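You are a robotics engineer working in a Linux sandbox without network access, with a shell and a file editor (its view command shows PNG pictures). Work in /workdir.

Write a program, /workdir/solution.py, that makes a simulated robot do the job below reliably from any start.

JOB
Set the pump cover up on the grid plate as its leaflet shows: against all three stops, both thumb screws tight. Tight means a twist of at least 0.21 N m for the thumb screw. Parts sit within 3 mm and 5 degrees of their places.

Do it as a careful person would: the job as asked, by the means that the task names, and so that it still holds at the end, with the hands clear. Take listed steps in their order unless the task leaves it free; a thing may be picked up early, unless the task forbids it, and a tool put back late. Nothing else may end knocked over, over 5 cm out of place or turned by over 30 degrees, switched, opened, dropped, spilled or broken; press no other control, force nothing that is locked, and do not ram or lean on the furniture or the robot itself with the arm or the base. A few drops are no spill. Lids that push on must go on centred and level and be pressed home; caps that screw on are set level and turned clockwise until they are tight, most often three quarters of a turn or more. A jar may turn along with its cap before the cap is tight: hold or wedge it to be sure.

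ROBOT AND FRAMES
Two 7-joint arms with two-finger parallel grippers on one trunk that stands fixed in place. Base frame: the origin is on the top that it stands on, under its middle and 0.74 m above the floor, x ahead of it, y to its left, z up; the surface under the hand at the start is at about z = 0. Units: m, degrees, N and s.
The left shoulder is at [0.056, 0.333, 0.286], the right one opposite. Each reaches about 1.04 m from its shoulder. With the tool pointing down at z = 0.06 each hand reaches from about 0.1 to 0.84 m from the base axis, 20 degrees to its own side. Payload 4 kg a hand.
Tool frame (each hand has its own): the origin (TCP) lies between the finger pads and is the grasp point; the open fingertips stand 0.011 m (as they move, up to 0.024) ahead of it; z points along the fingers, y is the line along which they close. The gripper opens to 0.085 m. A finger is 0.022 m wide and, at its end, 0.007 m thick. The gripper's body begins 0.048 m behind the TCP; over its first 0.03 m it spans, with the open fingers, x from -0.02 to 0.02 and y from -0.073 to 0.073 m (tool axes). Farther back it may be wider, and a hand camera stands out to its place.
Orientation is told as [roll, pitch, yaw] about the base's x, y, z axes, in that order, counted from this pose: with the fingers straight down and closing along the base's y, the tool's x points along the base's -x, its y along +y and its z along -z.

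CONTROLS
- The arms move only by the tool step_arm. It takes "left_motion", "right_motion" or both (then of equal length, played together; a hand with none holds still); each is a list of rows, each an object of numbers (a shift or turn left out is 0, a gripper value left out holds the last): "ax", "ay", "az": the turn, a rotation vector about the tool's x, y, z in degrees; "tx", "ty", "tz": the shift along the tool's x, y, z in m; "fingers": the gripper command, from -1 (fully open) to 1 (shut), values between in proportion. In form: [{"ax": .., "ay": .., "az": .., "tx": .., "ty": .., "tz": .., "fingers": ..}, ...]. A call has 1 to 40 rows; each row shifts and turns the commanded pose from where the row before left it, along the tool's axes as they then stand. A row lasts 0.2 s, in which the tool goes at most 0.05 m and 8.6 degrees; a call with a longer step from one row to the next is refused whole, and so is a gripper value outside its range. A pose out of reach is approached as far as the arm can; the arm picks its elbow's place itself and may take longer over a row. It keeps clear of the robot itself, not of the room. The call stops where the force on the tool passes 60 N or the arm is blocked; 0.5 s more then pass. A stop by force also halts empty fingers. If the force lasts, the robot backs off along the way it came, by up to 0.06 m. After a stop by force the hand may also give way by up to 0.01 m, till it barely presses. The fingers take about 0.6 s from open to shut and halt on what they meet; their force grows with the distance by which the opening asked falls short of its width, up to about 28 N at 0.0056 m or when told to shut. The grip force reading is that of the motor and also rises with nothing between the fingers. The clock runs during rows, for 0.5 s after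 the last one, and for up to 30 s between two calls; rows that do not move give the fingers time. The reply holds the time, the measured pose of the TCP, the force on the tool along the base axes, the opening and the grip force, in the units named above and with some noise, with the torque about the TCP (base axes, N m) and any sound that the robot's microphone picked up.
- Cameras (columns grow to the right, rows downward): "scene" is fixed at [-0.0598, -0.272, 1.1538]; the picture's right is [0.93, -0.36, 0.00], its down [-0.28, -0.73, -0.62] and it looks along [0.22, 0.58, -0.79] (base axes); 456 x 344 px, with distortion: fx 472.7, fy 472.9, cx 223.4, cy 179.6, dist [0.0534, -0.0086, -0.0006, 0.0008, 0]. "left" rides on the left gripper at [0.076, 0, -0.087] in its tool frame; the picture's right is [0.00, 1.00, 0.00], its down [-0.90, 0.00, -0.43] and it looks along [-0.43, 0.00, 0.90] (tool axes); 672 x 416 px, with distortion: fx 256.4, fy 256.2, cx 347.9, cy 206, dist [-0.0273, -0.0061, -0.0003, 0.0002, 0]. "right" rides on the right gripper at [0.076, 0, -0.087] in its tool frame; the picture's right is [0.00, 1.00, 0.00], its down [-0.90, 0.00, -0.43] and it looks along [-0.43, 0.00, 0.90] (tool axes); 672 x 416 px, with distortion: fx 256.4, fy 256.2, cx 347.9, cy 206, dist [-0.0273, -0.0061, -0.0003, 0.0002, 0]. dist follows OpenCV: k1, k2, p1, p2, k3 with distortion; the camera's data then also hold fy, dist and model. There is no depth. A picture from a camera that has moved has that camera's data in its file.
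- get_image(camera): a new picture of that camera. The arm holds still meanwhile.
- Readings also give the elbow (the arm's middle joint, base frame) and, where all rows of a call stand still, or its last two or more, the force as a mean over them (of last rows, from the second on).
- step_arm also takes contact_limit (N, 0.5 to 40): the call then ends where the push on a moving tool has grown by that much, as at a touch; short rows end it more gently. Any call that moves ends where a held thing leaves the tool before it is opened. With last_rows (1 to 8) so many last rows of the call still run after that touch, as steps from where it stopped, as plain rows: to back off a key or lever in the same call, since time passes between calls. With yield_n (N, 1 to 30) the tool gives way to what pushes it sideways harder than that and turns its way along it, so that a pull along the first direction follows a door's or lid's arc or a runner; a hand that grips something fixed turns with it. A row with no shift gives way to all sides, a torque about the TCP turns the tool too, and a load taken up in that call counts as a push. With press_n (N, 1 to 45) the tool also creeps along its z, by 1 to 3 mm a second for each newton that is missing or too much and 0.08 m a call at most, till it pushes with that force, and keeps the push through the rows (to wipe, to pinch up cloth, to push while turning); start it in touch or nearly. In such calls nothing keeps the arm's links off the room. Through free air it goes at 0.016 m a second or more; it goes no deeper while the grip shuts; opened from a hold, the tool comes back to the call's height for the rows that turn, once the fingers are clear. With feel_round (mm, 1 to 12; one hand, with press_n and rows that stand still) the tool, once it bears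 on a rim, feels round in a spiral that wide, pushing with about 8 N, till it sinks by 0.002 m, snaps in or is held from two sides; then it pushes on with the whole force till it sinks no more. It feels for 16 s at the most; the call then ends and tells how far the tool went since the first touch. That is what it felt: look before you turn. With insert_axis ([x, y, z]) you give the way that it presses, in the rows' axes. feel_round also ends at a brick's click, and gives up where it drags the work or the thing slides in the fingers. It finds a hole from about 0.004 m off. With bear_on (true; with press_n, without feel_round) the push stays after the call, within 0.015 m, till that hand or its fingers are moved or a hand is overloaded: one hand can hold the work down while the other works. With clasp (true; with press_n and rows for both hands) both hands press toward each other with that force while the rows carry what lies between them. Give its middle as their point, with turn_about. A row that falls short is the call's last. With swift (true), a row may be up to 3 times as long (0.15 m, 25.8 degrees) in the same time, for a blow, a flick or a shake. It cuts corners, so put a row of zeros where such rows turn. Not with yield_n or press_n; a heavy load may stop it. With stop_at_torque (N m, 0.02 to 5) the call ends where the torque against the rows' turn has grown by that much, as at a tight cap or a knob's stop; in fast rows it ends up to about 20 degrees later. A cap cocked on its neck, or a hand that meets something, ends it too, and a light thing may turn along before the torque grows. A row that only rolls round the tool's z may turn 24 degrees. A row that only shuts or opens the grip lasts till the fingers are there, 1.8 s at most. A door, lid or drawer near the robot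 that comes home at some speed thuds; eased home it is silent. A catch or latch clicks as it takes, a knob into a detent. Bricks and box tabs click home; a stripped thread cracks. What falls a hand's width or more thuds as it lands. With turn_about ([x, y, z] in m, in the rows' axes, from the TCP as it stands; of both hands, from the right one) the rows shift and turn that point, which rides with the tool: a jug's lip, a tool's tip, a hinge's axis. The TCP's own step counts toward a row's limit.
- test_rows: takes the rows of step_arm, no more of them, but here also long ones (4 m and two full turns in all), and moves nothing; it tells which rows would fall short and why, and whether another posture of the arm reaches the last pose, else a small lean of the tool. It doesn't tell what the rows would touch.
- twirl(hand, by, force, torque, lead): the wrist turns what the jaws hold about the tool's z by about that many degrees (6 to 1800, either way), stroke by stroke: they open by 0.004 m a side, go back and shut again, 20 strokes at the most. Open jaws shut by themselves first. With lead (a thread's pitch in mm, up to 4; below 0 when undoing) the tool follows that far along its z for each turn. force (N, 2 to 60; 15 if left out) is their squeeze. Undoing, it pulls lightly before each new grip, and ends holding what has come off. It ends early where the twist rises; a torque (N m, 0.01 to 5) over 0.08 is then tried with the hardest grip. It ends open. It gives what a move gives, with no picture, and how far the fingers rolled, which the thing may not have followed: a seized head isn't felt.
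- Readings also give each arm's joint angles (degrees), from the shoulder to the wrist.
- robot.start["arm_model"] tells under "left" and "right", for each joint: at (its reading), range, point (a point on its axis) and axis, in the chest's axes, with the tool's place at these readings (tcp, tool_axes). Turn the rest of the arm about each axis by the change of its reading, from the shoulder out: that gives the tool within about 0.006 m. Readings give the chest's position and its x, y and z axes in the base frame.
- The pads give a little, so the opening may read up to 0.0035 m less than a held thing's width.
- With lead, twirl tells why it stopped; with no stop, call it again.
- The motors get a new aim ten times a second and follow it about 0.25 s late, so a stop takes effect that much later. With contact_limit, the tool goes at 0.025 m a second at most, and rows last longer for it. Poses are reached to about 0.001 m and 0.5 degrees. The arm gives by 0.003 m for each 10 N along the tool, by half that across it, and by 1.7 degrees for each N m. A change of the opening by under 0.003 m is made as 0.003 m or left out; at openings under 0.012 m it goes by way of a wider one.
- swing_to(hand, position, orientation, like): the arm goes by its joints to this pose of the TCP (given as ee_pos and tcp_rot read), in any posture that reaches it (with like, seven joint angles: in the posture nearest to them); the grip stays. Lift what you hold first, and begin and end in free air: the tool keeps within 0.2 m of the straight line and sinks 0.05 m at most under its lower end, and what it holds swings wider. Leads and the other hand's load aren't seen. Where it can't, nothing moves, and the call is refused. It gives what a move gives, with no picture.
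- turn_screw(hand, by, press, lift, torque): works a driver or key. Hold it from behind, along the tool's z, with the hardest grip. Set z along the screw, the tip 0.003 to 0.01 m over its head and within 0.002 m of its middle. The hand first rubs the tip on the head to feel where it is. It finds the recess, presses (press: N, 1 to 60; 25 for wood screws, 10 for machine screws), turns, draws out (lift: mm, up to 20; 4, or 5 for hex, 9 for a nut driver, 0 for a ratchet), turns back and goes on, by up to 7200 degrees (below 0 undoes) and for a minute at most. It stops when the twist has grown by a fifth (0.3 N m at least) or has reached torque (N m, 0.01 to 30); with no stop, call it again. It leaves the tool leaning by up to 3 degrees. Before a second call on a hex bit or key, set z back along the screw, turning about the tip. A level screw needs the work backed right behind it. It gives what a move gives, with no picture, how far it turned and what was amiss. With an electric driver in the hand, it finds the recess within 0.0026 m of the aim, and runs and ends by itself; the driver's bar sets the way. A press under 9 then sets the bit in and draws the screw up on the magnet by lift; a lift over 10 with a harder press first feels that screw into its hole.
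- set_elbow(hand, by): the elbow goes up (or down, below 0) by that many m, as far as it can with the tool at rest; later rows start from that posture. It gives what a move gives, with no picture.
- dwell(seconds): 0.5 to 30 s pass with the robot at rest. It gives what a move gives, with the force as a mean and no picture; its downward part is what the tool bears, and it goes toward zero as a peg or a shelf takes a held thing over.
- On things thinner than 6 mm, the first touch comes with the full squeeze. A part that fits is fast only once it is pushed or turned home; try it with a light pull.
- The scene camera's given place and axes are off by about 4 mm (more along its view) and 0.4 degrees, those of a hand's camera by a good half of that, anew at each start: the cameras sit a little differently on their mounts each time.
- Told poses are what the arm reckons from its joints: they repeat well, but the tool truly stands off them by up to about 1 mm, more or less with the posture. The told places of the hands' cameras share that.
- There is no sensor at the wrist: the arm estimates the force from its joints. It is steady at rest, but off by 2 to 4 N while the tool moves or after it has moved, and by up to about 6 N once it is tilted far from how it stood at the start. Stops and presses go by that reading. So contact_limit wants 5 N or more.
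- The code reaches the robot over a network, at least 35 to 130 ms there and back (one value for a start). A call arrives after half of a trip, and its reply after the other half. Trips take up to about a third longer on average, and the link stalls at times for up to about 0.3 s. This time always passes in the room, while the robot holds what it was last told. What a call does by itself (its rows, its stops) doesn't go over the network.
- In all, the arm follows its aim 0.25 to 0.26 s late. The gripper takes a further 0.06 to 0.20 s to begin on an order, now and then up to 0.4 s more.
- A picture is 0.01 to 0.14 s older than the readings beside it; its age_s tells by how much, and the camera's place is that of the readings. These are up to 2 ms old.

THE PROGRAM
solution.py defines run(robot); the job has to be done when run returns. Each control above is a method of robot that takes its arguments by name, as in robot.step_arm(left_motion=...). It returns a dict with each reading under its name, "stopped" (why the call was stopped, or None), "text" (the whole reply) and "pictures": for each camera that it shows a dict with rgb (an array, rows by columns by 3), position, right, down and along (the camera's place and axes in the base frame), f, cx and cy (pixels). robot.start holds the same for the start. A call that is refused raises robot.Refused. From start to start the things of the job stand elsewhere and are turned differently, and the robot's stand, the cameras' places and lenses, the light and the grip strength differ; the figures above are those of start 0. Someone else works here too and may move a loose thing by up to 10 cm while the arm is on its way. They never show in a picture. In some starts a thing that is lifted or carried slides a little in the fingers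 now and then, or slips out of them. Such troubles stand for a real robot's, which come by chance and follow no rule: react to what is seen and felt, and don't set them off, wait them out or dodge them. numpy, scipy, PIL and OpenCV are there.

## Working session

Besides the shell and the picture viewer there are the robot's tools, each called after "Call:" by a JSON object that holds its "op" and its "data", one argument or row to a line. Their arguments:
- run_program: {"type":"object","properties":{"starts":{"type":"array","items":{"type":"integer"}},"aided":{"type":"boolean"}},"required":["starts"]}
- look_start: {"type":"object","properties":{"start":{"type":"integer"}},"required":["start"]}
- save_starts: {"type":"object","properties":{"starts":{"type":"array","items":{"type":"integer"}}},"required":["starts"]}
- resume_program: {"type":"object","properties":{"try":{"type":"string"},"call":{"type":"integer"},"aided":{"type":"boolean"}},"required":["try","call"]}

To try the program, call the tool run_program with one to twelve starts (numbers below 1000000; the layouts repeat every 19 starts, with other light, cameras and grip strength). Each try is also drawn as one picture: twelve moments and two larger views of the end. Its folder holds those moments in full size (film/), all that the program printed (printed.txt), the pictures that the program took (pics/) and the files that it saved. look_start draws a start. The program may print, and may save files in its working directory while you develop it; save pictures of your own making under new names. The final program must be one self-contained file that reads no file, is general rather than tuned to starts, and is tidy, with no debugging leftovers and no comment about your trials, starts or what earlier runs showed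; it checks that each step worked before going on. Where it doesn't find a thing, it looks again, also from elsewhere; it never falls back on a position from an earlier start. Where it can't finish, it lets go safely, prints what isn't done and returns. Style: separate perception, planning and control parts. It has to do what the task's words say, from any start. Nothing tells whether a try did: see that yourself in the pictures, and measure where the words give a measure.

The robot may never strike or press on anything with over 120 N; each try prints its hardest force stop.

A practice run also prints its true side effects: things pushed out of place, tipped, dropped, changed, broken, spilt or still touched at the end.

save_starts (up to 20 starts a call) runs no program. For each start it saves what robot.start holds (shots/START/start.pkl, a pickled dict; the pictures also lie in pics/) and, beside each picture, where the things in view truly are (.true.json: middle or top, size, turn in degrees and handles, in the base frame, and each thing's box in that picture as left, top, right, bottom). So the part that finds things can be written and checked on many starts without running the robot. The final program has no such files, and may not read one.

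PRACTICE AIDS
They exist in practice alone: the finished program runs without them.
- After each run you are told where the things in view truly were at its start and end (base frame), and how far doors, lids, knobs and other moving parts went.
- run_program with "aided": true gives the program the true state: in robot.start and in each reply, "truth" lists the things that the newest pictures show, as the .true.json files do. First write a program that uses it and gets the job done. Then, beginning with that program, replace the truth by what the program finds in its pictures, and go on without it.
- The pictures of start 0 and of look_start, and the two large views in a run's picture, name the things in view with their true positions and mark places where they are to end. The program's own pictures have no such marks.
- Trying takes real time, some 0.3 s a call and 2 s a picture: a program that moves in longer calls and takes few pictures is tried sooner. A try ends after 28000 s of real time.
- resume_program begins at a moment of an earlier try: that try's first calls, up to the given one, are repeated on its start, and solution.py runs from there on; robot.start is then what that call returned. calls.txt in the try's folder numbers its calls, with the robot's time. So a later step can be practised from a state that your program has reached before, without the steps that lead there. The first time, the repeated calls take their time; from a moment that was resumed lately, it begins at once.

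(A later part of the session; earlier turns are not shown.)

```bash
cd /workdir && cat src/34_views.py src/36_holds.py
```

```text
# ======================================================================================
# Planning: where to look from, and where to wait
# ======================================================================================

FEW_SWIVELS = np.radians([-75, -50, -25, 0, 25, 50, 75])


def strain(chain, q):
    """A cost for postures near the end of a joint's range."""
    return 4.0 * np.maximum(0.35 - chain.slack(q), 0)


def nearest_postures(space, now, p, R, swivels=FEW_SWIVELS):
    """For each tool pose that the arm can hold at travelling height, its cheapest posture."""
    q, index = space.chain.postures(p, R, swivels)
    cost = travel(now, q) + strain(space.chain, q)
    clear = np.flatnonzero(space.gaps(q, TRAVEL_FLOOR) > 0.018) if len(q) else index
    order = clear[np.argsort(cost[clear])]
    best = order[np.sort(np.unique(index[order], return_index=True)[1])]
    return q[best], index[best], cost[best]


def parking_postures(space, now):
    """Postures with the hand high over the arm's own side, the cheapest first."""
    y = space.chain.base[1]
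    poses = [((x, y * side, z), turn_about(1, -pitch) @ TOOL_DOWN @ turn_about(2, roll))
             for x, side, z in ((.36, 1, .62), (.42, 1, .72), (.36, 1.2, .62))
             for pitch in np.radians([40, 65, 90]) for roll in np.radians(range(0, 360, 30))]
    p, R = (np.array(column) for column in zip(*poses))
    return nearest_postures(space, now, p, R, np.radians([-30, -15, 0, 15, 30]))[0]


def aimed_tools(targets, distances, tilts, chance):
    """Tool poses whose camera has each target clear of the fingers, from a random side."""
    count = len(targets)
    frames = (turn_about(2, chance.uniform(-np.pi, np.pi, count)) @ turn_about(0, np.pi - tilts)
              @ turn_about(2, chance.uniform(-np.pi, np.pi, count)))
    places = targets - frames[..., 2] * distances[:, None]
    R = frames @ turn_about(0, -0.25) @ CAMERA_IN_TOOL.R.T
    return places - R @ CAMERA_IN_TOOL.p, R


def sight_of(space, camera, q, points, opening=FULL_OPENING):
    """For each posture, which points its camera sees past the robot, and where it stands."""
    joints, _, R = space.chain.forward(q)
    places, frames = joints[:, -1] + R @ CAMERA_IN_TOOL.p, R @ CAMERA_IN_TOOL.R
    lines = points - places[:, None]
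    pixels = camera.lens.pixels(lines @ frames)
    size = np.array(camera.lens.shape[::-1])
    seen = (sample(camera.beside_hand(opening), pixels) > 0) & ((pixels > 20) & (pixels < size - 20)).all(-1)
    lengths = np.linalg.norm(lines, axis=-1)
    blockers = np.concatenate([space.fixed, space.column])
    blockers = blockers[blockers[:, 2] < 0.5]
    for i in range(len(q)):
        offsets = blockers[:, :3] - places[i]
        along = np.clip(lines[i] @ offsets.T / lengths[i, :, None], 0, lengths[i, :, None])
        seen[i] &= ((offsets ** 2).sum(1) - along ** 2 > blockers[:, 3] ** 2).all(1)
    return seen, places


def coverage(points, places, seen, earlier):
    """How much views from these places add to what earlier (place, seen) views gave each point."""
    lines = places[:, None] - points
    distance = np.linalg.norm(lines, axis=-1)
    worth = seen * np.clip((0.56 - distance) / 0.2, 0, 1) * np.clip((lines[..., 2] / distance - 0.5) / 0.2, 0, 1)
    for place, gained in earlier:
        apart = np.arccos(np.clip((unit(lines) * unit(place - points)).sum(-1), -1, 1))
        worth *= 1 - np.minimum(gained * 2, 1) * np.clip(1 - apart / 0.45, 0, 1)
    return worth


def survey_postures(space, camera, now, points, wanted, earlier, chance, most=10):
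    """Postures from which the points are seen as often as wanted, from different sides."""
    count = 700
    targets = points[chance.integers(len(points), size=count)]
    tools = aimed_tools(targets, chance.uniform(0.24, 0.42, count), chance.uniform(0, 0.65, count), chance)
    q, _ = space.chain.postures(*tools, FEW_SWIVELS)
    q = q[(space.gaps(q, TRAVEL_FLOOR + 0.03) > 0.02) & (space.chain.slack(q) > 0.1)]
    q = q[np.argsort(travel(now, q) + chance.uniform(0, 3, len(q)))[:900]]
    seen, places = sight_of(space, camera, q, points)
    worth = coverage(points, places, seen, earlier)
    missing = np.maximum(wanted - sum(gained for _, gained in earlier), 0) * np.ones(len(points))
    chosen = []
    while len(chosen) < most and len(q):
        gain = (np.minimum(worth, missing) * missing / wanted).sum(1)
        best = np.argmax(gain / (1.5 + travel(now, q)))
        if gain[best] < 0.012 * len(points):
            break
        now, gained = q[best], worth[best].copy()
        chosen.append(now)
        earlier.append((places[best], gained))
        missing = np.maximum(missing - gained, 0)
        worth = coverage(points, places, seen, earlier)
    return chosen


def plate_postures(space, now, plate, chance):
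    """Postures that show the plate from near by, with the hand turned four different ways."""
    count = 600
    p, R = aimed_tools(np.tile(plate.p, (count, 1)), chance.uniform(.18, .25, count),
                       chance.uniform(0, .65, count), chance)
    q, _ = space.chain.postures(p, R, FEW_SWIVELS)
    q = q[(space.gaps(q, TRAVEL_FLOOR) > 0.018) & (space.chain.slack(q) > 0.1)]
    chosen = []
    while len(q) and len(chosen) < 4:
        now = q[travel(now, q).argmin()]
        chosen.append(now)
        q = q[space.chain.forward(q)[2][..., 1] @ space.chain.tool(now).R[:, 1] < 0.35]
    return chosen


def close_postures(space, camera, now, then, point, span, earlier, things, chance):
    """Postures on the way from now to then that show a point and this span round it from near by,
    past these things and from another side than the earlier places do; the best first."""
    count = 2000
    p, R = aimed_tools(np.tile(point, (count, 1)), chance.uniform(.17, .27, count), chance.uniform(0, .85, count), chance)
    lines = unit(p + R @ CAMERA_IN_TOOL.p - point)
    fresh = np.all([lines @ unit(place - point) < np.cos(0.5) for place in earlier] + [np.ones(count, bool)], 0)
    order = np.flatnonzero(fresh)[np.argsort(-(R[fresh] * space.chain.tool(then).R).sum((1, 2)))]
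    order = np.concatenate([order[:100], order[100::8]])
    q, _, cost = nearest_postures(space, then, p[order], R[order])
    if not len(q):
        return q
    seen, places = sight_of(space, camera, q, around(point, span))
    sight = point + unit(places - point) * np.arange(0.012, 0.13, 0.006)[:, None, None]
    for thing in things:
        if 0.008 < np.linalg.norm(thing.middle - point) < 0.2:
            cost += 2 * thing.covers(sight, 0.006).any(0)
    cost += 0.5 * travel(now, q) + 6 * np.linalg.norm(places - point, axis=1) + 6 * (1 - seen.mean(1))
    return q[np.argsort(cost)]


# ======================================================================================
# Planning: ways to hold a part, and room for the hand
# ======================================================================================

@dataclass(frozen=True)
class Zone:
    """Where the pads can bear on a part, in millimetres: across its y once it is spun about its z."""
    width: float
    zs: tuple
    xs: tuple = (0, 0)
    spin: float = 0.0
    cost: float = 0.0


ZONES = {
    REST: [Zone(19.6, (13, 32))],
    STOP: [Zone(15.8, (13, 48))],
    POST: [Zone(17.8, (13, 40))],
    TOWER: [Zone(26, (59.5, 75), (-6, 6)), Zone(30, (59.5, 75), spin=30, cost=1.0), Zone(9.8, (17, 54), cost=0.6)],
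    SCREW: [Zone(28, (57, 68)), Zone(15.8, (46, 57), cost=0.5), Zone(7.6, (15, 46), cost=0.8)],
    STRAP: [Zone(20, (0, 11.8), (-30, 38)), Zone(20, (0, 11.8), (-38, 30), spin=180)],
    COVER: [Zone(33.6, (12, 34), spin=spin) for spin in (90, 270)]}
LEANS = np.radians(np.arange(-150, 151, 15))
STEEPEST = np.radians(62)
STAND_OFF = 0.08
PAD_HALF_WIDTH, PAD_LENGTH, PALM = 0.011, 0.037, -0.048


@dataclass(frozen=True, eq=False)
class Holds:
    """Places of the TCP in a part's frame that share one orientation and one opening."""
    width: float
    R: np.ndarray
    places: np.ndarray
    costs: np.ndarray


@lru_cache(maxsize=None)
def holds_of(kind):
    """The ways to hold a part so that the pads bear well on it and nothing else of the hand touches it."""
    families = []
    for zone, lean in itertools.product(ZONES[kind], [0.0] if kind.flat else LEANS):
        spun, R = turn_about(2, np.radians(zone.spin)), tool_turn(np.radians(zone.spin), lean)
        width, tip = zone.width * MM, fingertip(zone.width * MM)
        contact = MM * np.array([(x, 0, z) for x in np.arange(zone.xs[0], zone.xs[1] + 1, 2)
                                 for z in np.arange(zone.zs[0], zone.zs[1] + .1, 1)]) @ spun.T
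        places = MM * np.array([(x, 0, z) for x in np.arange(zone.xs[0] - 28, zone.xs[1] + 29, 2)
                                for z in np.arange(zone.zs[0] - 29, zone.zs[1] + 29, 2)]) @ spun.T
        x, _, z = np.moveaxis((contact - places[:, None]) @ R, -1, 0)
        depth = np.minimum(PAD_HALF_WIDTH - np.abs(x), np.minimum(tip - z, z - tip + PAD_LENGTH))
        length = np.max([np.where(depth > 0.001, a, -1).max(1) - np.where(depth > 0.001, a, 1).min(1)
                         for a in (x, z)], 0)
        depth = depth.max(1)
        good = (length > 0.0055) & (depth > 0.003)
        places, length, depth = places[good], length[good], depth[good]
        x, y, z = np.moveaxis((kind.some_skin(2500) - places[:, None]) @ R, -1, 0)
        between = (((np.abs(x) < PAD_HALF_WIDTH + 0.002) & (z < tip + 0.002))
                   | ((np.abs(x) < 0.022) & (z < tip - PAD_LENGTH + 0.001)))
        good = ~(between & ((np.abs(y) > width / 2 + 0.0006) | (z < PALM + 0.004))).any(1)
        costs = zone.cost + 0.008 / (length + 0.001) + 0.004 / depth
        if kind is STRAP:
            costs += 15 * np.abs(places[:, 0] - 0.024)
        if good.any():
            families.append(Holds(width, R, places[good], costs[good]))
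    return families


def spins_of(kind, pose):
    """The poses that look the same as this one; for a round part, a ring of them."""
    R = pose.R
    if not kind.facets:
        across = level_across(pose) if 15 < tilt_of(pose) < 165 else unit(np.cross(pose.axis, [1.0, 0.0, 0.0]))
        R = np.column_stack([np.cross(across, pose.axis), across, pose.axis])
    count = kind.facets or 24
    return [Pose(pose.p, R @ turn_about(2, 2 * np.pi * i / count)) for i in range(count)]


class Clearance:
    """How far it is sideways from a point to the nearest thing that stands as high as it."""
    CELL, STEP, FAR = 0.001, 0.002, 0.1
    TIGHT = 0.0015

    def __init__(self, plate, points):
        self.low = np.array([*(plate.p[:2] - [0.42, 0.55]), -self.STEP])
        self.size = np.array([self.CELL, self.CELL, self.STEP])
        self.shape = np.array([720, 980, 55])
        heights = np.zeros(self.shape[:2], np.float32)
        np.maximum.at(heights, self.cells(points)[:2], points[:, 2].astype(np.float32))
        heights = cv2.morphologyEx(heights, cv2.MORPH_CLOSE, np.ones((3, 3), np.uint8))
        self.room = np.zeros(self.shape[[2, 0, 1]], np.uint8)
        for level in range(1, self.shape[2]):
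            free = (heights < (level - 1) * self.STEP + 0.0005).astype(np.uint8)
            self.room[level] = 2 * np.minimum(cv2.distanceTransform(free, cv2.DIST_L2, 5), self.FAR / self.CELL)

    def cells(self, points):
        index = np.clip((points - self.low) / self.size, 0, self.shape - 1).astype(np.int32)
        return index[..., 0], index[..., 1], index[..., 2]

    def beside(self, points):
        i, j, level = self.cells(points)
        return (self.room[level, i, j] - 1.0) * self.CELL / 2

    def for_hand(self, width, R, places, margin=0.0, coarseness=1):
        """The room round a hand that is just open enough for this width, at each place."""
        points, gaps = hand_skin(width + 2 * self.TIGHT, coarseness)
        points = points @ R.T - (gaps[:, None] + margin) * UP
        points = points[np.argsort(points[:, 2])]
        room = self.beside(places[:, None] + points[:8]).min(1)
        points = points[points[:, 2] + places[:, 2].min() < self.shape[2] * self.STEP]
        alive = room >= self.TIGHT
        if len(points) and alive.any():
            room[alive] = self.beside(places[alive, None] + points).min(1)
        return room

    def cost(self, width, R, places, exact):
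        """What the lack of room costs at each place; infinite where the hand does not fit."""
        room = self.for_hand(width, R, places, coarseness=1 if exact else 4)
        fits = room >= self.TIGHT
        if exact and fits.any() and R[2, 2] > -0.98:
            for back in (STAND_OFF / 3, STAND_OFF):
                room[fits] = np.minimum(room, self.for_hand(width, R, places - back * R[:, 2]))[fits]
            fits = room >= self.TIGHT
        cost = np.where(fits, 0.008 / (np.maximum(room, 0) + self.TIGHT), np.inf)
        if fits.any():
            cost[fits] += 0.5 * (self.for_hand(width, R, places[fits], 0.002, coarseness=4) < self.TIGHT)
        return cost

    def opening(self, width, tool):
        """The opening that leaves as much room inside the fingers as outside them."""
        room = self.for_hand(width, tool.R, tool.p[None])[0]
        return width + 2 * float(np.clip((self.TIGHT + room) / 2, 0.002, 0.008))
```

```bash
cd /workdir && cat src/38_moves.py src/40_arm.py
```

```text
# ======================================================================================
# Planning: which part goes where, and in which hand
# ======================================================================================

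@dataclass(frozen=True, eq=False)
class Stance:
    """How the hand stands at one end of a move."""
    part_pose: Pose
    tool: Pose
    posture: np.ndarray
    opening: float

    @property
    def stand_off(self):
        return self.tool.shifted(-STAND_OFF * self.tool.axis)


@dataclass(frozen=True, eq=False)
class Goal:
    """A pose to bring a part to: in a seat of the plate, or else on the bench."""
    pose: Pose
    seat: Seat = None


@dataclass(frozen=True, eq=False)
class Move:
    arm: object
    part: Part
    goal: Goal
    width: float
    pick: Stance
    place: Stance
    cost: float


def cheapest(moves):
    return min((move for move in moves if move), key=lambda move: move.cost, default=None)


class Planner:
    """Plans moves for the bench as it is now. Each arm comes with its free space, and the
    setbacks are (arm, tool pose) pairs that did not work."""
    EASY = 8.0

    def __init__(self, bench, spaces, setbacks):
        self.bench, self.spaces, self.setbacks = bench, spaces, setbacks
        self.maps = {}

    def clearance(self, *without):
        if without not in self.maps:
            self.maps = {without: Clearance(self.bench.plate, self.bench.obstacles(without))}
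        return self.maps[without]

    def reach(self, arm, p, R):
        """For each tool pose the best posture to come down to it in, and what that costs."""
        space, chain = self.spaces[arm], arm.chain
        postures, costs = np.zeros((len(p), 7)), np.full(len(p), np.inf)
        q, index = chain.postures(p, R, FEW_SWIVELS)
        cost = 0.08 * travel(arm.posture, q)
        for back, lift in ((0, 0), (0, TRAVEL_FLOOR + 0.02), (STAND_OFF, 0.07)):
            if len(q):
                there, reached = chain.solve(q, p[index] - back * R[index, :, 2] + lift * UP, R[index], rounds=5)
                gaps = space.gaps(there)
                cost = cost + strain(chain, there) / 2 + 15 * np.maximum(0.035 - gaps, 0)
                good = reached & (chain.slack(there) > MIN_SLACK) & (gaps > (0.012 if lift else 0.002))
                q, index, cost = q[good], index[good], cost[good]
        for i in np.argsort(-cost):
            postures[index[i]], costs[index[i]] = q[i], cost[i]
        for failed, tool in self.setbacks:
            if failed is arm:
                near = np.linalg.norm(p - tool.p, axis=-1) < 0.03
                costs += 1.5 * near * ((R * tool.R).sum((1, 2)) > 2.85)
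        return postures, costs

    def transfer(self, part, goals, without=None, limit=np.inf):
        """The cheapest move that takes a part straight to one of these goals, or None."""
        clearance = self.clearance(*(without or [part]))
        starts = [(pose, None) for pose in spins_of(part.kind, part.pose)]
        ends = [(pose, goal) for goal in goals for pose in spins_of(part.kind, goal.pose)]
        families = []
        for holds in holds_of(part.kind):
            picks, places = self.handy(holds, starts, 0.6), self.handy(holds, ends, 0.2)
            if picks and places:
                least = holds.costs.min() + sum(min(way[2] for way in ways) for ways in (picks, places))
                families.append((least, holds, picks, places))
        best = None
        for least, *family in sorted(families, key=lambda family: family[0]):
            if least + 1.5 < (best.cost if best else limit):
                best = cheapest([best, self.best_of(part, clearance, *family)])
        return best

    @staticmethod
    def handy(holds, poses, most_roll):
        """Of these (pose, goal) pairs, those that keep the hand upright enough, each with a cost."""
        ways = []
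        for pose, goal in poses:
            R = pose.R @ holds.R
            tilt, roll = angle_between(R[:, 2], -UP), abs(R[2, 1])
            if tilt < STEEPEST and roll < most_roll:
                ways.append((pose, goal, 1.1 * tilt + 2 * roll))
        return ways

    def best_of(self, part, clearance, holds, *both):
        """The cheapest move with one family of holds and these ways to pick and to place."""
        places, costs, both = holds.places, holds.costs, list(both)
        for exact in (False, True):
            tables = []
            for end, ways in enumerate(both):
                table = np.array([clearance.cost(holds.width, pose.R @ holds.R, pose(places), exact) + cost
                                  for pose, _, cost in ways])
                useful = np.isfinite(table).any(1)
                if not useful.any():
                    return None
                both[end] = list(itertools.compress(ways, useful))
                tables.append(table[useful])
            if not exact:
                worth = [costs + tables[0].min(0) + tables[1].min(0)]
                worth += [worth[0] - table.min(0).clip(0, 9) + table.clip(0, 9).mean(0) for table in tables]
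                keep = np.unique(np.argsort(worth, axis=1)[:, :6])
                places, costs = places[keep], costs[keep]
        moves = []
        for arm in self.spaces:
            reaches = [self.reach(arm, np.array([pose(places[i]) for (pose, *_), i in zip(ways, table.argmin(1))]),
                                  np.array([pose.R @ holds.R for pose, *_ in ways]))
                       for ways, table in zip(both, tables)]
            (q0, reach0), (q1, reach1) = reaches
            total = (costs + (tables[0] + reach0[:, None])[:, None] + (tables[1] + reach1[:, None])
                     + 0.08 * travel(q0[:, None], q1)[..., None])
            i, j, k = np.unravel_index(total.argmin(), total.shape)
            if np.isfinite(total[i, j, k]):
                stances = []
                for (pose, *_), q in ((both[0][i], q0[i]), (both[1][j], q1[j])):
                    tool = pose * Pose(places[k], holds.R)
                    stances.append(Stance(pose, tool, q, clearance.opening(holds.width, tool)))
                moves.append(Move(arm, part, both[1][j][1], holds.width, *stances, total[i, j, k]))
        return cheapest(moves)

    def upright_over(self, point, yaws):
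        """The best arm, tool pose and posture for working straight down at a point."""
        R = np.array([tool_turn(yaw) for yaw in yaws])
        options = []
        for arm in self.spaces:
            postures, costs = self.reach(arm, np.tile(point, (len(R), 1)), R)
            options.append((costs.min(), arm, Pose(point, R[costs.argmin()]), postures[costs.argmin()]))
        cost, *choice = min(options, key=lambda option: option[0])
        if not np.isfinite(cost):
            raise Setback("neither arm reaches there")
        return choice

    def spare_holes(self, part):
        """Goals in the free holes along the plate's front."""
        if part.kind.flat:
            return []
        depth = -PLATE_TOP if part.kind is SCREW else -PEG_LENGTH
        goals = [self.goal_of(Seat(part.kind, hole, depth)) for hole in SPARE_HOLES]
        return [goal for goal in goals if not self.in_the_way(Part(part.kind, goal.pose), 0.012)][:3]

    def spare_spots(self, part, shun=()):
        """Goals on the roomiest free spots of the bench, where the part lies on its side or face."""
        plate, kind = self.bench.plate, part.kind
        spots = plate(flat_grid(np.arange(-0.28, 0.27, 0.01), np.arange(-0.3, 0.15, 0.01), 0.001 - PLATE_TOP))
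        spots = spots.reshape(-1, 3)
        room = self.clearance(part).beside(spots)
        posts = [MAST_BALLS[0], *(arm.chain.base for arm in self.spaces), *shun]
        room = np.min([room] + [np.linalg.norm((spots - post[:3])[:, :2], axis=1) - 0.08 for post in posts], 0)
        worth = np.where(room > np.linalg.norm(kind.corners - kind.middle, axis=1).max() + 0.005,
                         room - 0.08 * np.linalg.norm(spots - part.middle, axis=1), -1)
        goals = []
        while worth.max() > -1 and len(goals) < 36:
            spot = spots[worth.argmax()]
            worth[np.linalg.norm(spots - spot, axis=1) < 0.07] = -1
            for yaw in np.radians(range(0, 360, 30)):
                pose = centred(kind, spot, turn_about(2, yaw) @ turn_about(1, 0 if kind.flat else np.radians(kind.lying)))
                goals.append(Goal(pose.shifted(-pose(kind.corners)[:, 2].min() * UP)))
        return goals

    def goal_of(self, seat):
        return Goal(self.bench.plate * seat.pose, seat)

    def in_the_way(self, part, gap):
        """The movable parts that lie over this one."""
        return [other for other in self.bench.movable() if other is not part and part.lies_under(other, gap)]

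    def set_aside(self, part, shun):
        """A move that takes a part, or first what lies on it, to somewhere far from these points."""
        for _ in range(3):
            part = max([part, *self.in_the_way(part, -0.0015)], key=lambda other: other.middle[2])
        holes = [goal for goal in self.spare_holes(part)
                 if all(np.linalg.norm(goal.pose.p - point) > 0.06 for point in shun)]
        return ((part.kind is not SCREW and holes and self.transfer(part, holes))
                or self.transfer(part, self.spare_spots(part, shun) + holes))

    def by_way_of(self, part, stations, goals):
        """A move to a station from which the part can go on to one of the goals, at the cost of both."""
        for _ in range(4):
            move = self.transfer(part, stations) if stations else None
            if move is None:
                return None
            onward = self.transfer(Part(part.kind, move.goal.pose), goals, without=[part])
            if onward:
                return replace(move, cost=move.cost + onward.cost - 3)
            stations = [goal for goal in stations if np.linalg.norm(goal.pose.p - move.goal.pose.p) > 0.025]
        return None

    def making_room(self, part, goals):
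        """A move that takes away a neighbour which keeps the hand from the part or from its goal."""
        ends = [part.middle, goals[0].pose.p]

        def distance(other):
            return min(np.linalg.norm(other.middle - end) for end in ends)

        near = sorted((other for other in self.bench.loose() if other is not part and distance(other) < 0.12),
                      key=distance)
        for crowd in [[other] for other in near[:3]] + [near] * (len(near) > 1):
            onward = self.transfer(part, goals, without=[part, *crowd])
            for other in crowd if onward else []:
                move = self.set_aside(other, ends)
                if move:
                    return replace(move, cost=move.cost + onward.cost - 3)
        return None

    def towards(self, seat):
        """The next move on the way to filling a seat, or None."""
        goal = self.goal_of(seat)
        if seat is COVER_SEAT and self.bench.cover_on_rests():
            return self.transfer(self.bench.cover_on_rests(), [goal])
        parts = [part for part in self.bench.loose() if part.kind is seat.kind]
        blockers = self.in_the_way(Part(seat.kind, goal.pose), 0.022 if seat.kind in (COVER, SCREW) else 0.003)
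        if any(blocker not in parts for blocker in blockers) or len(blockers) > 1:
            return cheapest(self.set_aside(blocker, [goal.pose.p]) for blocker in blockers)
        parts = blockers or parts
        free = [part for part in parts if not self.in_the_way(part, -0.0015)]
        if not free:
            return cheapest(self.set_aside(other, [part.middle, goal.pose.p])
                            for part in parts for other in self.in_the_way(part, -0.0015))
        best = None
        for part in sorted(free, key=lambda part: tilt_of(part.pose)):
            best = cheapest([best, self.transfer(part, [goal], limit=best.cost if best else np.inf)])
        for part in free:
            holes = self.spare_holes(part)
            for plan in (lambda: self.by_way_of(part, holes, [goal]),
                         lambda: self.making_room(part, [goal, *holes]),
                         lambda: self.by_way_of(part, self.spare_spots(part), [goal, *holes])):
                if best is None or best.cost > self.EASY:
                    best = cheapest([best, plan()])
        return best


# ======================================================================================
# Control: one arm
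# ======================================================================================

class Failure(Exception):
    """The job can't be finished."""


class Setback(Exception):
    """A step did not work; the job may go on in another way."""


class Refusal(Setback):
    """The robot did not take a call, and nothing moved."""


def steps(start, goal, length, turn=np.radians(7.5)):
    """Poses on the straight way from start to goal, no farther apart than this."""
    twist = np.concatenate([goal.p - start.p, rotation_vector(goal.R @ start.R.T)])
    count = int(np.ceil(max(np.linalg.norm(twist[:3]) / length, np.linalg.norm(twist[3:]) / turn, 1)))
    return [start.nudged(twist * (i + 1) / count) for i in range(count)]


class Arm:
    """One arm with its gripper and camera, and its latest readings."""
    TOUCH = 7.0

    def __init__(self, rig, side):
        start = rig.robot.start
        self.rig, self.side = rig, side
        self.chain = Chain(start["arm_model"][side], np.array(start["chest position"]))
        self.camera = Camera(start["pictures"][side])
        self.load = None        # the part in the fingers, with its pose in the tool frame
        self.read(start)
        self.aim = self.pose    # the commanded pose, from which rows count

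    def read(self, reply):
        def reading(name):
            return np.array(reply[f"{self.side}_{name}"], float)

        if f"{self.side}_ee_pos" in reply:
            turn = Rotation.from_euler("xyz", reading("tcp_rot"), degrees=True).as_matrix()
            self.pose = Pose(reading("ee_pos"), turn @ TOOL_DOWN)
            self.posture = np.radians(reading("joint angles"))
            self.opening = float(reading("opening"))

    def picture(self):
        picture = self.rig.call("get_image", camera=self.side)["pictures"][self.side]
        return View(self.camera, picture, self.pose, self.opening)

    def play(self, rows, **options):
        """Plays rows, and returns why they were stopped, or None."""
        stopped = self.rig.call("step_arm", **{f"{self.side}_motion": rows}, **options)["stopped"]
        if stopped or "press_n" in options:
            self.aim = self.pose
        return stopped

    def follow(self, poses, **options):
        for first in range(0, len(poses), 40):
            rows = []
            for pose in poses[first:first + 40]:
                step, self.aim = self.aim.inverse() * pose, pose
                numbers = [*step.p, *np.degrees(rotation_vector(step.R))]
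                rows.append(dict(zip(("tx", "ty", "tz", "ax", "ay", "az"), map(float, numbers))))
            stopped = self.play(rows, **options)
            if stopped:
                return stopped
        return None

    def glide(self, goal, pace=0.03):
        """Goes straight to a pose through free air."""
        for _ in range(2):
            stopped = self.follow(steps(self.aim, goal, pace))
            if stopped:
                raise Setback(f"the {self.side} hand was stopped: {stopped}")
            if np.linalg.norm(self.pose.p - goal.p) < 0.0025:
                return
            self.aim = self.pose
        raise Setback(f"the {self.side} hand did not get there")

    def feel(self, goal, slowly=0.015, force=TOUCH):
        """Goes straight towards a pose, the last part slowly, until it touches something.
        Returns how far short of the pose it ended."""
        way = goal.p - self.aim.p
        poses = [self.aim]
        if np.linalg.norm(way) > slowly + 0.002:
            poses += steps(self.aim, goal.shifted(-slowly * unit(way)), 0.004)
        self.follow(poses[1:] + steps(poses[-1], goal, 0.0015), contact_limit=force)
        return float((goal.p - self.pose.p) @ unit(way))

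    def settle(self, goal):
        """Creeps sideways to a pose, making up for the joints' friction."""
        self.follow(steps(self.aim, Pose(np.append(goal.p[:2], self.aim.p[2]), goal.R), 0.001))
        for _ in range(6):
            error = (goal.p - self.pose.p) * [1, 1, 0]
            if np.abs(error).max() < 0.0003:
                return
            self.follow([self.aim.shifted(0.7 * np.clip(error, -0.001, 0.001))])

    def press(self, direction, force, seconds=1.0, **options):
        """Pushes along a direction with a steady force."""
        return self.play([{}] * round(seconds / 0.2), press_n=force,
                         insert_axis=(self.pose.R.T @ direction).tolist(), **options)

    def open_to(self, opening):
        self.play([{"fingers": float(np.clip(1 - 2 * opening / FULL_OPENING, -1, 1))}])

    def swing(self, posture, splits=2):
        """Moves the joints straight to a posture; in shorter legs where the robot refuses."""
        goal = self.chain.tool(posture)
        angles = Rotation.from_matrix(goal.R @ TOOL_DOWN).as_euler("xyz", degrees=True)
        try:
            reply = self.rig.call("swing_to", hand=self.side, position=goal.p.tolist(),
                                  orientation=angles.tolist(), like=np.degrees(posture).tolist())
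        except Refusal:
            if not splits:
                return self.glide(goal)
            self.swing((self.posture + posture) / 2, splits - 1)
            return self.swing(posture, splits - 1)
        self.aim = self.pose if reply["stopped"] else goal
        if reply["stopped"]:
            raise Setback(f"the {self.side} arm was stopped: {reply['stopped']}")
        return None

    def twirl(self, **arguments):
        """Turns what lies between the fingers, and returns why that was stopped, or None."""
        stopped = self.rig.call("twirl", hand=self.side, **arguments)["stopped"]
        self.aim = self.pose
        return stopped

    def balls(self):
        """Balls that cover the fingers and what they hold."""
        if self.load is None:
            return finger_balls(self.opening)
        points = self.load.pose(self.load.kind.some_skin(40))
        return np.concatenate([finger_balls(self.opening), np.column_stack([points, np.full(len(points), 0.006)])])


# ======================================================================================
# Control: getting about. One arm works while the other waits, high over its own side.
# ======================================================================================

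class Rig:
    """The robot's two arms."""

    def __init__(self, robot):
        self.robot = robot
        self.arms = [Arm(self, side) for side in ("left", "right")]
        self.plate = None
        self.parking = {}

    def call(self, name, **arguments):
        try:
            reply = getattr(self.robot, name)(**arguments)
        except self.robot.Refused as refusal:
            raise Refusal(f"{name} was refused: {refusal}") from None
        for arm in self.arms:
            arm.read(reply)
        return reply

    def other(self, arm):
        return self.arms[arm is self.arms[0]]

    def space(self, arm):
        other = self.other(arm)
        return FreeSpace(arm.chain, self.plate, other.chain, other.posture, arm.balls())

    def work_space(self, arm):
        """An arm's free space for gripping, once the other one is parked."""
        other = self.other(arm)
        parked = self.parking.get(other)
        if parked is None:
            parked = parking_postures(self.space(other), other.posture)[0]
        return FreeSpace(arm.chain, self.plate, other.chain, parked, finger_balls(0.036))

    def rise(self, arm):
        lift = self.space(arm).floor_lift(arm.posture[None])[0]
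        if lift > 0.004:
            arm.glide(arm.pose.shifted(lift * UP))

    def travel_to(self, arm, postures):
        """Takes an arm to the first of these postures to which there is a clear way."""
        self.rise(arm)
        for posture in postures[:4]:
            path = self.space(arm).path(arm.posture, posture)
            if path:
                for corner in path:
                    for leg in swings(arm.chain, arm.posture, corner):
                        arm.swing(leg)
                return
        raise Setback(f"there is no clear way for the {arm.side} arm")

    def park(self, arm):
        if arm not in self.parking or np.abs(self.parking[arm] - arm.posture).max() > 0.1:
            self.rise(arm)
            self.travel_to(arm, parking_postures(self.space(arm), arm.posture))
            self.parking[arm] = arm.posture

    def call_on(self, arm):
        self.park(self.other(arm))

    def hover_posture(self, arm, tool, posture):
        """The posture like this one that has the hand at travelling height over a pose."""
        low, _ = arm.chain.solve(posture[None], tool.p[None], tool.R[None], rounds=8)
        lift = max(self.space(arm).floor_lift(low)[0], 0)
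        high, reached = arm.chain.solve(low, (tool.p + lift * UP)[None], tool.R[None], rounds=8)
        if not reached[0] or arm.chain.slack(high[0]) < MIN_SLACK / 2:
            raise Setback(f"the {arm.side} arm does not reach")
        return high[0]

    def come_down_to(self, arm, tool, posture):
        """Brings the hand to a pose from above, or straight there if it is close."""
        step = arm.pose.inverse() * tool
        if np.linalg.norm(step.p) > 0.015 or np.linalg.norm(rotation_vector(step.R)) > 0.15:
            self.travel_to(arm, [self.hover_posture(arm, tool, posture)])
        arm.glide(tool)
```

```bash
cd /workdir && cat src/50_look.py src/52_hand.py src/54_job.py
```

```text
# ======================================================================================
# Control: looking
# ======================================================================================

class Lookout:
    """Moves the cameras about, and keeps the knowledge of the bench up to date."""

    def __init__(self, rig):
        self.rig = rig
        self.chance = np.random.default_rng(1)
        self.plates = {}        # the plate's pose as each arm has it
        rig.plate = self.first_sight_of_plate()
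        self.bench = Bench(rig.plate)

    def first_sight_of_plate(self):
        rig, pictures = self.rig, self.rig.robot.start["pictures"]
        scene = Camera(pictures["scene"])
        views = [View(arm.camera, pictures[arm.side], arm.pose, arm.opening) for arm in rig.arms]
        plate = find_plate(views + [View(scene, pictures["scene"])])
        for arm in rig.arms:
            if plate is None:
                with suppress(Setback):
                    rig.park(arm)
                views.append(arm.picture())
                plate = find_plate(views + [View(scene, rig.call("get_image", camera="scene")["pictures"]["scene"])])
        if plate is None:
            raise Failure("the grid plate was not found")
        return plate

    def tour(self, arm, postures):
        views = []
        for posture in postures:
            with suppress(Setback):
                self.rig.travel_to(arm, [posture])
                views.append(arm.picture())
        return views

    def calibrate(self, arm, views):
        sightings = [(view, *measure_grid(view, self.rig.plate, 0.008)) for view in views]
        sightings = [sighting for sighting in sightings if len(sighting[1]) >= 8]
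        if len(sightings) >= 2:
            arm.camera.mount, self.plates[arm] = calibrate(sightings, self.rig.plate)
            arm.camera.white = plate_colour([view for view, _, _ in sightings], self.plates[arm])
            self.rig.plate = self.bench.plate = self.plates[arm]

    def survey(self):
        """Looks the whole bench over; the first time, each camera is also calibrated on the plate."""
        rig, views, earlier = self.rig, [], []
        points = rig.plate(flat_grid(np.arange(-.37, .36, .03), np.arange(-.33, .22, .03), 0)).reshape(-1, 3)
        feet = np.array([MAST_BALLS[0, :2]] + [arm.chain.base[:2] for arm in rig.arms])
        points = points[np.linalg.norm(points[:, None, :2] - feet, axis=-1).min(1) > 0.06]
        for arm in sorted(rig.arms, key=lambda arm: abs(np.linalg.norm(arm.chain.base - rig.plate.p) - 0.45)):
            with suppress(Setback):
                rig.call_on(arm)
            postures = survey_postures(rig.space(arm), arm.camera, arm.posture, points, 2.5, earlier, self.chance)
            taken = self.tour(arm, postures)
            if arm not in self.plates:
                taken += self.tour(arm, plate_postures(rig.space(arm), arm.posture, rig.plate, self.chance))
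                self.calibrate(arm, taken)
            views += taken
        self.bench.take_stock(views)

    def close_views(self, arm, point, count, earlier=(), then=None, span=0.03):
        """New views of a point, each from another side than those before it."""
        views, things = [], self.bench.parts + self.bench.holders
        for _ in range(count):
            places = [*earlier, *(view.pose.p for view in views)]
            with suppress(Setback):
                self.rig.travel_to(arm, close_postures(self.rig.space(arm), arm.camera, arm.posture,
                                                       arm.posture if then is None else then,
                                                       point, span, places, things, self.chance))
                views.append(arm.picture())
        return views

    def confirm(self, part, views):
        """Brings a part's pose up to date from close views, and forgets whatever they show to have gone.
        Returns whether all is as it was thought to be."""
        bench = self.bench
        pose, sureness = identify(part.kind, part.middle, [view.facing(part, bench.parts) for view in views],
                                  bench.blocks, [part.pose])
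        others = [other for other in bench.parts if other is not part and other.kind is part.kind]
        if sureness > SURE and not any(other.covers(pose(part.kind.middle), 0.002) for other in others):
            part.pose = pose
        else:
            bench.forget(part)
        return not bench.review(views) and part in bench.parts

    def search(self, arm, point):
        """Looks round a point for what has changed; if a part is still missing, looks everywhere."""
        views = self.close_views(arm, point * [1, 1, 0] + 0.02 * UP, 3, span=0.08)
        self.bench.review(views)
        self.bench.search_near(views, point)
        if self.bench.missing():
            self.survey()

    def find_again(self, arm):
        """Looks for a part that has left this arm's hand, and for what it may have disturbed."""
        point = arm.pose.p + STAND_OFF * arm.pose.axis
        if np.linalg.norm((point - self.bench.plate.p)[:2]) < 0.2:
            self.inspect(arm)
        if self.bench.missing():
            self.search(arm, point)

    def against_plate(self, arm, view):
        """A view of the plate, freed of the arm's errors by the holes that show in it."""
        return view.moved(self.bench.plate * relocate_plate(view, self.plates[arm]).inverse())

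    def inspect(self, arm):
        """Measures the parts in their seats anew, and looks for those that have left them."""
        bench = self.bench
        self.rig.call_on(arm)
        arm.open_to(FULL_OPENING)
        views = [self.against_plate(arm, view) for view in self.close_views(arm, bench.plate(0.03 * UP), 4, span=0.09)]
        if len(views) < 2:
            raise Setback("the plate could not be looked over")
        for seat in reversed(LEAFLET):
            part = bench.part_in(seat)
            if part:
                bench.remeasure(part, views)
        bench.review(views)
        bench.search_near(views, bench.plate.p, 0.16)

    def set_down_pose(self, arm, part):
        """Where a picture shows the part that the arm has just set down, or None."""
        view = self.against_plate(arm, arm.picture())
        return still_there(part.kind, part.pose, [view.facing(part, self.bench.parts)])


# ======================================================================================
# Control: handling the parts
# ======================================================================================

HOVER = {STRAP: 0.024, SCREW: 0.054, COVER: 0.032}
PEG_HOVER = 0.026
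COVER_CLEAR, COVER_HOME = np.array([0.002, -0.002, 0.0]), np.array([-0.0012, 0.0009, 0.0])
SCREW_PITCH, SCREW_TORQUE = 1.25, 0.33
SCREW_GRIP_HEIGHT = 0.077


class Transfer:
    """Carries out one move, from the grip on its part to the look at where that has ended."""

    def __init__(self, lookout, move):
        self.lookout, self.rig, self.bench = lookout, lookout.rig, lookout.bench
        self.move, self.arm, self.part, self.kind = move, move.arm, move.part, move.part.kind
        self.hover = HOVER.get(self.kind, PEG_HOVER)

    def carry_out(self):
        arm, stance = self.arm, self.move.pick
        arm.open_to(stance.opening)
        self.rig.come_down_to(arm, stance.stand_off, stance.posture)
        if self.move.goal.seat and self.part is self.bench.cover_on_rests():
            self.seat_cover(relocate_plate(arm.picture(), self.lookout.plates[arm]))
        else:
            self.grip(stance.part_pose, stance.opening)
            out = stance.part_pose.axis if tilt_of(stance.part_pose) < 15 else UP
            arm.glide(arm.aim.shifted(0.03 * out), pace=0.008)
            self.place()

    def holding(self):
        return -0.0065 < self.arm.opening - self.move.width < 0.003

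    def let_go(self, opening):
        arm = self.arm
        arm.open_to(opening)
        arm.load = None
        arm.glide(arm.aim.shifted(-STAND_OFF * arm.aim.axis), pace=0.015)

    def look_at_load(self, downs=()):
        arm, view = self.arm, self.arm.picture()
        held = in_hand(self.kind, arm.load.pose, view, downs) if self.holding() else None
        if held is None:
            raise Setback(f"the {self.kind.name} is not in the fingers as it should be")
        arm.load = Part(self.kind, held)
        return view

    def grip(self, part_pose, opening):
        """Goes in from the stand-off and takes hold."""
        arm, stance = self.arm, self.move.pick
        try:
            if arm.feel(part_pose * stance.part_pose.inverse() * stance.tool) > 0.003:
                raise Setback(f"the hand met something on its way to a {self.kind.name}")
            arm.open_to(0.0)
            arm.load = Part(self.kind, between_pads(self.kind, arm.pose.inverse() * part_pose))
            self.look_at_load()
        except Setback:
            self.let_go(opening)
            raise

    def tool_for(self, plate, offset):
        """The tool pose that brings the load to its goal, for this pose of the plate."""
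        goal = plate * self.bench.plate.inverse() * self.move.place.part_pose
        return goal.shifted(plate.R @ offset) * self.arm.load.pose.inverse()

    def lower(self, tool, into_hole):
        """Sets the load down, feeling for the hole if it lands on the rim. Returns whether it got
        there, allowing for a slide between the pads."""
        arm = self.arm
        short = arm.feel(tool.shifted(-0.001 * UP), self.hover)
        for _ in range(2 * into_hole):
            if short > 0.0035:
                arm.press(-UP, 10.0, feel_round=4)
                short = arm.feel(arm.aim.shifted((tool.p[2] - 0.001 - arm.aim.p[2]) * UP))
        return short < 0.007

    def place(self):
        arm, stance, seat = self.arm, self.move.place, self.move.goal.seat
        offset = COVER_CLEAR * (seat is COVER_SEAT)
        plate = self.lookout.plates[arm]
        downs = [-tool.R[2] for tool in (self.move.pick.tool, stance.tool)]
        downs = downs[:1 + (angle_between(*downs) > 0.3)]
        for _ in range(3):
            self.rig.come_down_to(arm, self.tool_for(plate, offset).shifted((self.hover + 0.008) * UP), stance.posture)
            plate = relocate_plate(self.look_at_load(downs), self.lookout.plates[arm])
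            tool = self.tool_for(plate, offset)
            if angle_between(tool.axis, stance.tool.axis) > np.radians(20):
                break
            arm.glide(tool.shifted((self.hover - 0.004) * UP))
            if self.lower(tool, into_hole=seat not in (None, COVER_SEAT)):
                return self.seat_cover(plate) if seat is COVER_SEAT else self.release(plate)
            arm.glide(arm.aim.shifted((tool.p[2] + self.hover - arm.aim.p[2]) * UP), pace=0.008)
        raise Setback(f"a {self.kind.name} did not go into its place")

    def release(self, plate):
        """Lets go, and looks where the part has ended."""
        arm, part = self.arm, self.part
        pose = self.bench.plate * plate.inverse() * arm.pose * arm.load.pose
        part.pose = pose.shifted((self.move.place.part_pose.p[2] - pose.p[2]) * UP)
        self.let_go(self.move.place.opening)
        pose = self.lookout.set_down_pose(arm, part)
        if pose is None:
            raise Setback(f"a {self.kind.name} did not stay where it was put")
        part.pose = pose

    def seat_cover(self, plate):
        """Slides the cover over its rests until it bears on all three stops."""
        arm = self.arm
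        for _ in range(4):
            if arm.load is None:
                self.grip(plate * self.bench.plate.inverse() * self.part.pose, self.move.place.opening)
            arm.settle(self.tool_for(plate, COVER_HOME))
            self.release(plate)
            if against_stops(self.bench.plate.inverse() * self.part.pose):
                return
        raise Setback("the cover does not stay against its stops")

    def put_back(self):
        """Sets whatever is still in the fingers down where it came from, or else where the hand is."""
        arm, stance = self.arm, self.move.pick
        with suppress(Setback):
            if arm.opening > 0.004:
                self.rig.come_down_to(arm, stance.tool.shifted((self.hover + 0.015) * UP), stance.posture)
        with suppress(Setback):
            if arm.opening > 0.004:
                arm.feel(arm.aim.shifted((stance.tool.p[2] - 0.003 - arm.aim.p[2]) * UP), self.hover)
        self.let_go(stance.opening)


def work_screw(lookout, arm, tool, posture, degrees):
    """Turns a thumb screw with the hand straight over it. Returns whether it came tight."""
    rig = lookout.rig
    rig.call_on(arm)
    arm.open_to(0.04)
    rig.come_down_to(arm, tool.shifted(0.05 * UP), posture)
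    tool = relocate_plate(arm.picture(), lookout.plates[arm]) * lookout.bench.plate.inverse() * tool
    stopped = None
    if arm.feel(tool) < 0.003:
        stopped = arm.twirl(by=degrees, force=15, torque=SCREW_TORQUE * (1 if degrees > 0 else 2),
                            lead=float(np.copysign(SCREW_PITCH, degrees)))
    arm.open_to(0.04)
    arm.glide(arm.aim.shifted(0.07 * UP), pace=0.015)
    return "torque asked for" in (stopped or "")


# ======================================================================================
# The job
# ======================================================================================

class Job:
    """Works through the leaflet, always at the first step that is not done."""
    MOST_STEPS, MOST_TRIES = 120, 14

    def __init__(self, rig):
        self.rig = rig
        self.lookout = Lookout(rig)
        self.bench = self.lookout.bench
        self.setbacks, self.tries = [], Counter()
        self.transfer = None
        self.tight = set()
        self.clamped = self.finished = False

    def planner(self, arms=None):
        spaces = {arm: self.rig.work_space(arm) for arm in arms or self.lookout.plates}
        return Planner(self.bench, spaces, self.setbacks)

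    def attempt(self, task):
        self.tries[task] += 1
        if self.tries[task] > self.MOST_TRIES:
            raise Failure(f"no way was found to {task}")

    def sighted(self, move):
        """The move as it is best made once its part has been seen from near by, or None if things
        are not as they were thought to be."""
        rig, arm, part, stance = self.rig, move.arm, move.part, move.pick
        rig.call_on(arm)
        hover = rig.hover_posture(arm, stance.stand_off, stance.posture)
        views = self.lookout.close_views(arm, part.middle, 1 if tilt_of(part.pose) < 10 else 2,
                                         [(stance.stand_off * CAMERA_IN_TOOL).p], hover)
        if not self.bench.review(views):
            arm.open_to(stance.opening)
            rig.come_down_to(arm, stance.stand_off, stance.posture)
            if self.lookout.confirm(part, views + [arm.picture()]):
                return self.planner([arm]).transfer(part, [move.goal])
        self.lookout.search(arm, part.middle)
        return None

    def free_hand(self):
        transfer, self.transfer = self.transfer, None
        if transfer and transfer.arm.load:
            transfer.put_back()

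    def make(self, move):
        """Makes a move; after a setback, frees the hand and finds out how things stand."""
        arm = move.arm
        try:
            final = self.sighted(move)
            if final:
                self.transfer = Transfer(self.lookout, final)
                self.transfer.carry_out()
                self.transfer = None
            else:
                self.setbacks.append((arm, move.pick.tool))
        except Setback as setback:
            print(f"Setback: {setback}.")
            self.setbacks += [(arm, move.pick.tool), (arm, move.place.tool)]
            if self.transfer:
                self.bench.forget(move.part)
                with suppress(Setback):
                    self.free_hand()
                self.lookout.find_again(arm)

    def fill(self, seat):
        self.attempt(f"bring the {seat} into place")
        move = self.planner().towards(seat)
        if move:
            self.make(move)
        else:
            self.tries[f"bring the {seat} into place"] += 3
            self.lookout.survey()

    def turn(self, seat, degrees):
        """Turns a thumb screw that far, or until it is tight."""
        grip = self.bench.plate.inverse()(self.bench.part_in(seat).pose.p)[2] + SCREW_GRIP_HEIGHT
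        stance = self.planner().upright_over(self.bench.plate(seat.pose(grip * UP)), np.radians(range(0, 360, 30)))
        self.tight.discard(seat)
        if work_screw(self.lookout, *stance, degrees):
            self.tight.add(seat)

    def inspect(self):
        self.lookout.inspect(min(self.lookout.plates, key=lambda arm: arm.pose.p[2]))

    def clamp(self):
        """Looks the set-up over, and takes the next step towards a cover that is clamped against its stops."""
        bench = self.bench
        self.attempt("clamp the cover")
        self.inspect()
        if not all(map(bench.part_in, LEAFLET[:LEAFLET.index(SCREW_SEATS[-1]) + 1])):
            return
        self.tight = {seat for seat in self.tight if bench.screwed_down(seat)}
        leeway = 0.0004 if self.tight else 0.0001
        if self.tries["reseat"] < 3 and not against_stops(bench.plate.inverse() * bench.part_in(COVER_SEAT).pose, leeway):
            self.tries["reseat"] += 1
            for seat in filter(bench.screwed_down, SCREW_SEATS):
                self.turn(seat, -360)
            self.fill(COVER_SEAT)
        elif self.tight == set(SCREW_SEATS):
            self.clamped = True
        else:
            for seat in [*SCREW_SEATS, SCREW_SEATS[0]]:
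                self.turn(seat, 1800)

    def advance(self):
        gap = self.bench.first_gap()
        if gap and (self.clamped or gap.kind is not TOWER):
            self.fill(gap)
        elif not self.clamped:
            self.clamp()
        else:
            self.attempt("check the set-up")
            self.inspect()
            self.finished = not self.bench.first_gap()

    def work(self):
        self.lookout.survey()
        for _ in range(self.MOST_STEPS):
            try:
                self.advance()
            except Setback as setback:
                print(f"Setback: {setback}.")
            if self.finished:
                return
        raise Failure("it took too many steps")

    def undone(self):
        return ([f"the {seat} is not in place" for seat in LEAFLET if not self.bench.part_in(seat)]
                + [f"the {seat} is not tight" for seat in SCREW_SEATS if seat not in self.tight])


def run(robot):
    rig, job = Rig(robot), None
    try:
        job = Job(rig)
        job.work()
        print("The pump cover is set up.")
    except Failure as failure:
        print(f"Not finished: {failure}.")
        for line in job.undone() if job else ["nothing has been put in place"]:
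            print(f"Not done: {line}.")
    finally:
        with suppress(Setback):
            if job:
                job.free_hand()
        for arm in rig.arms:
            with suppress(Setback):
                rig.park(arm)
```

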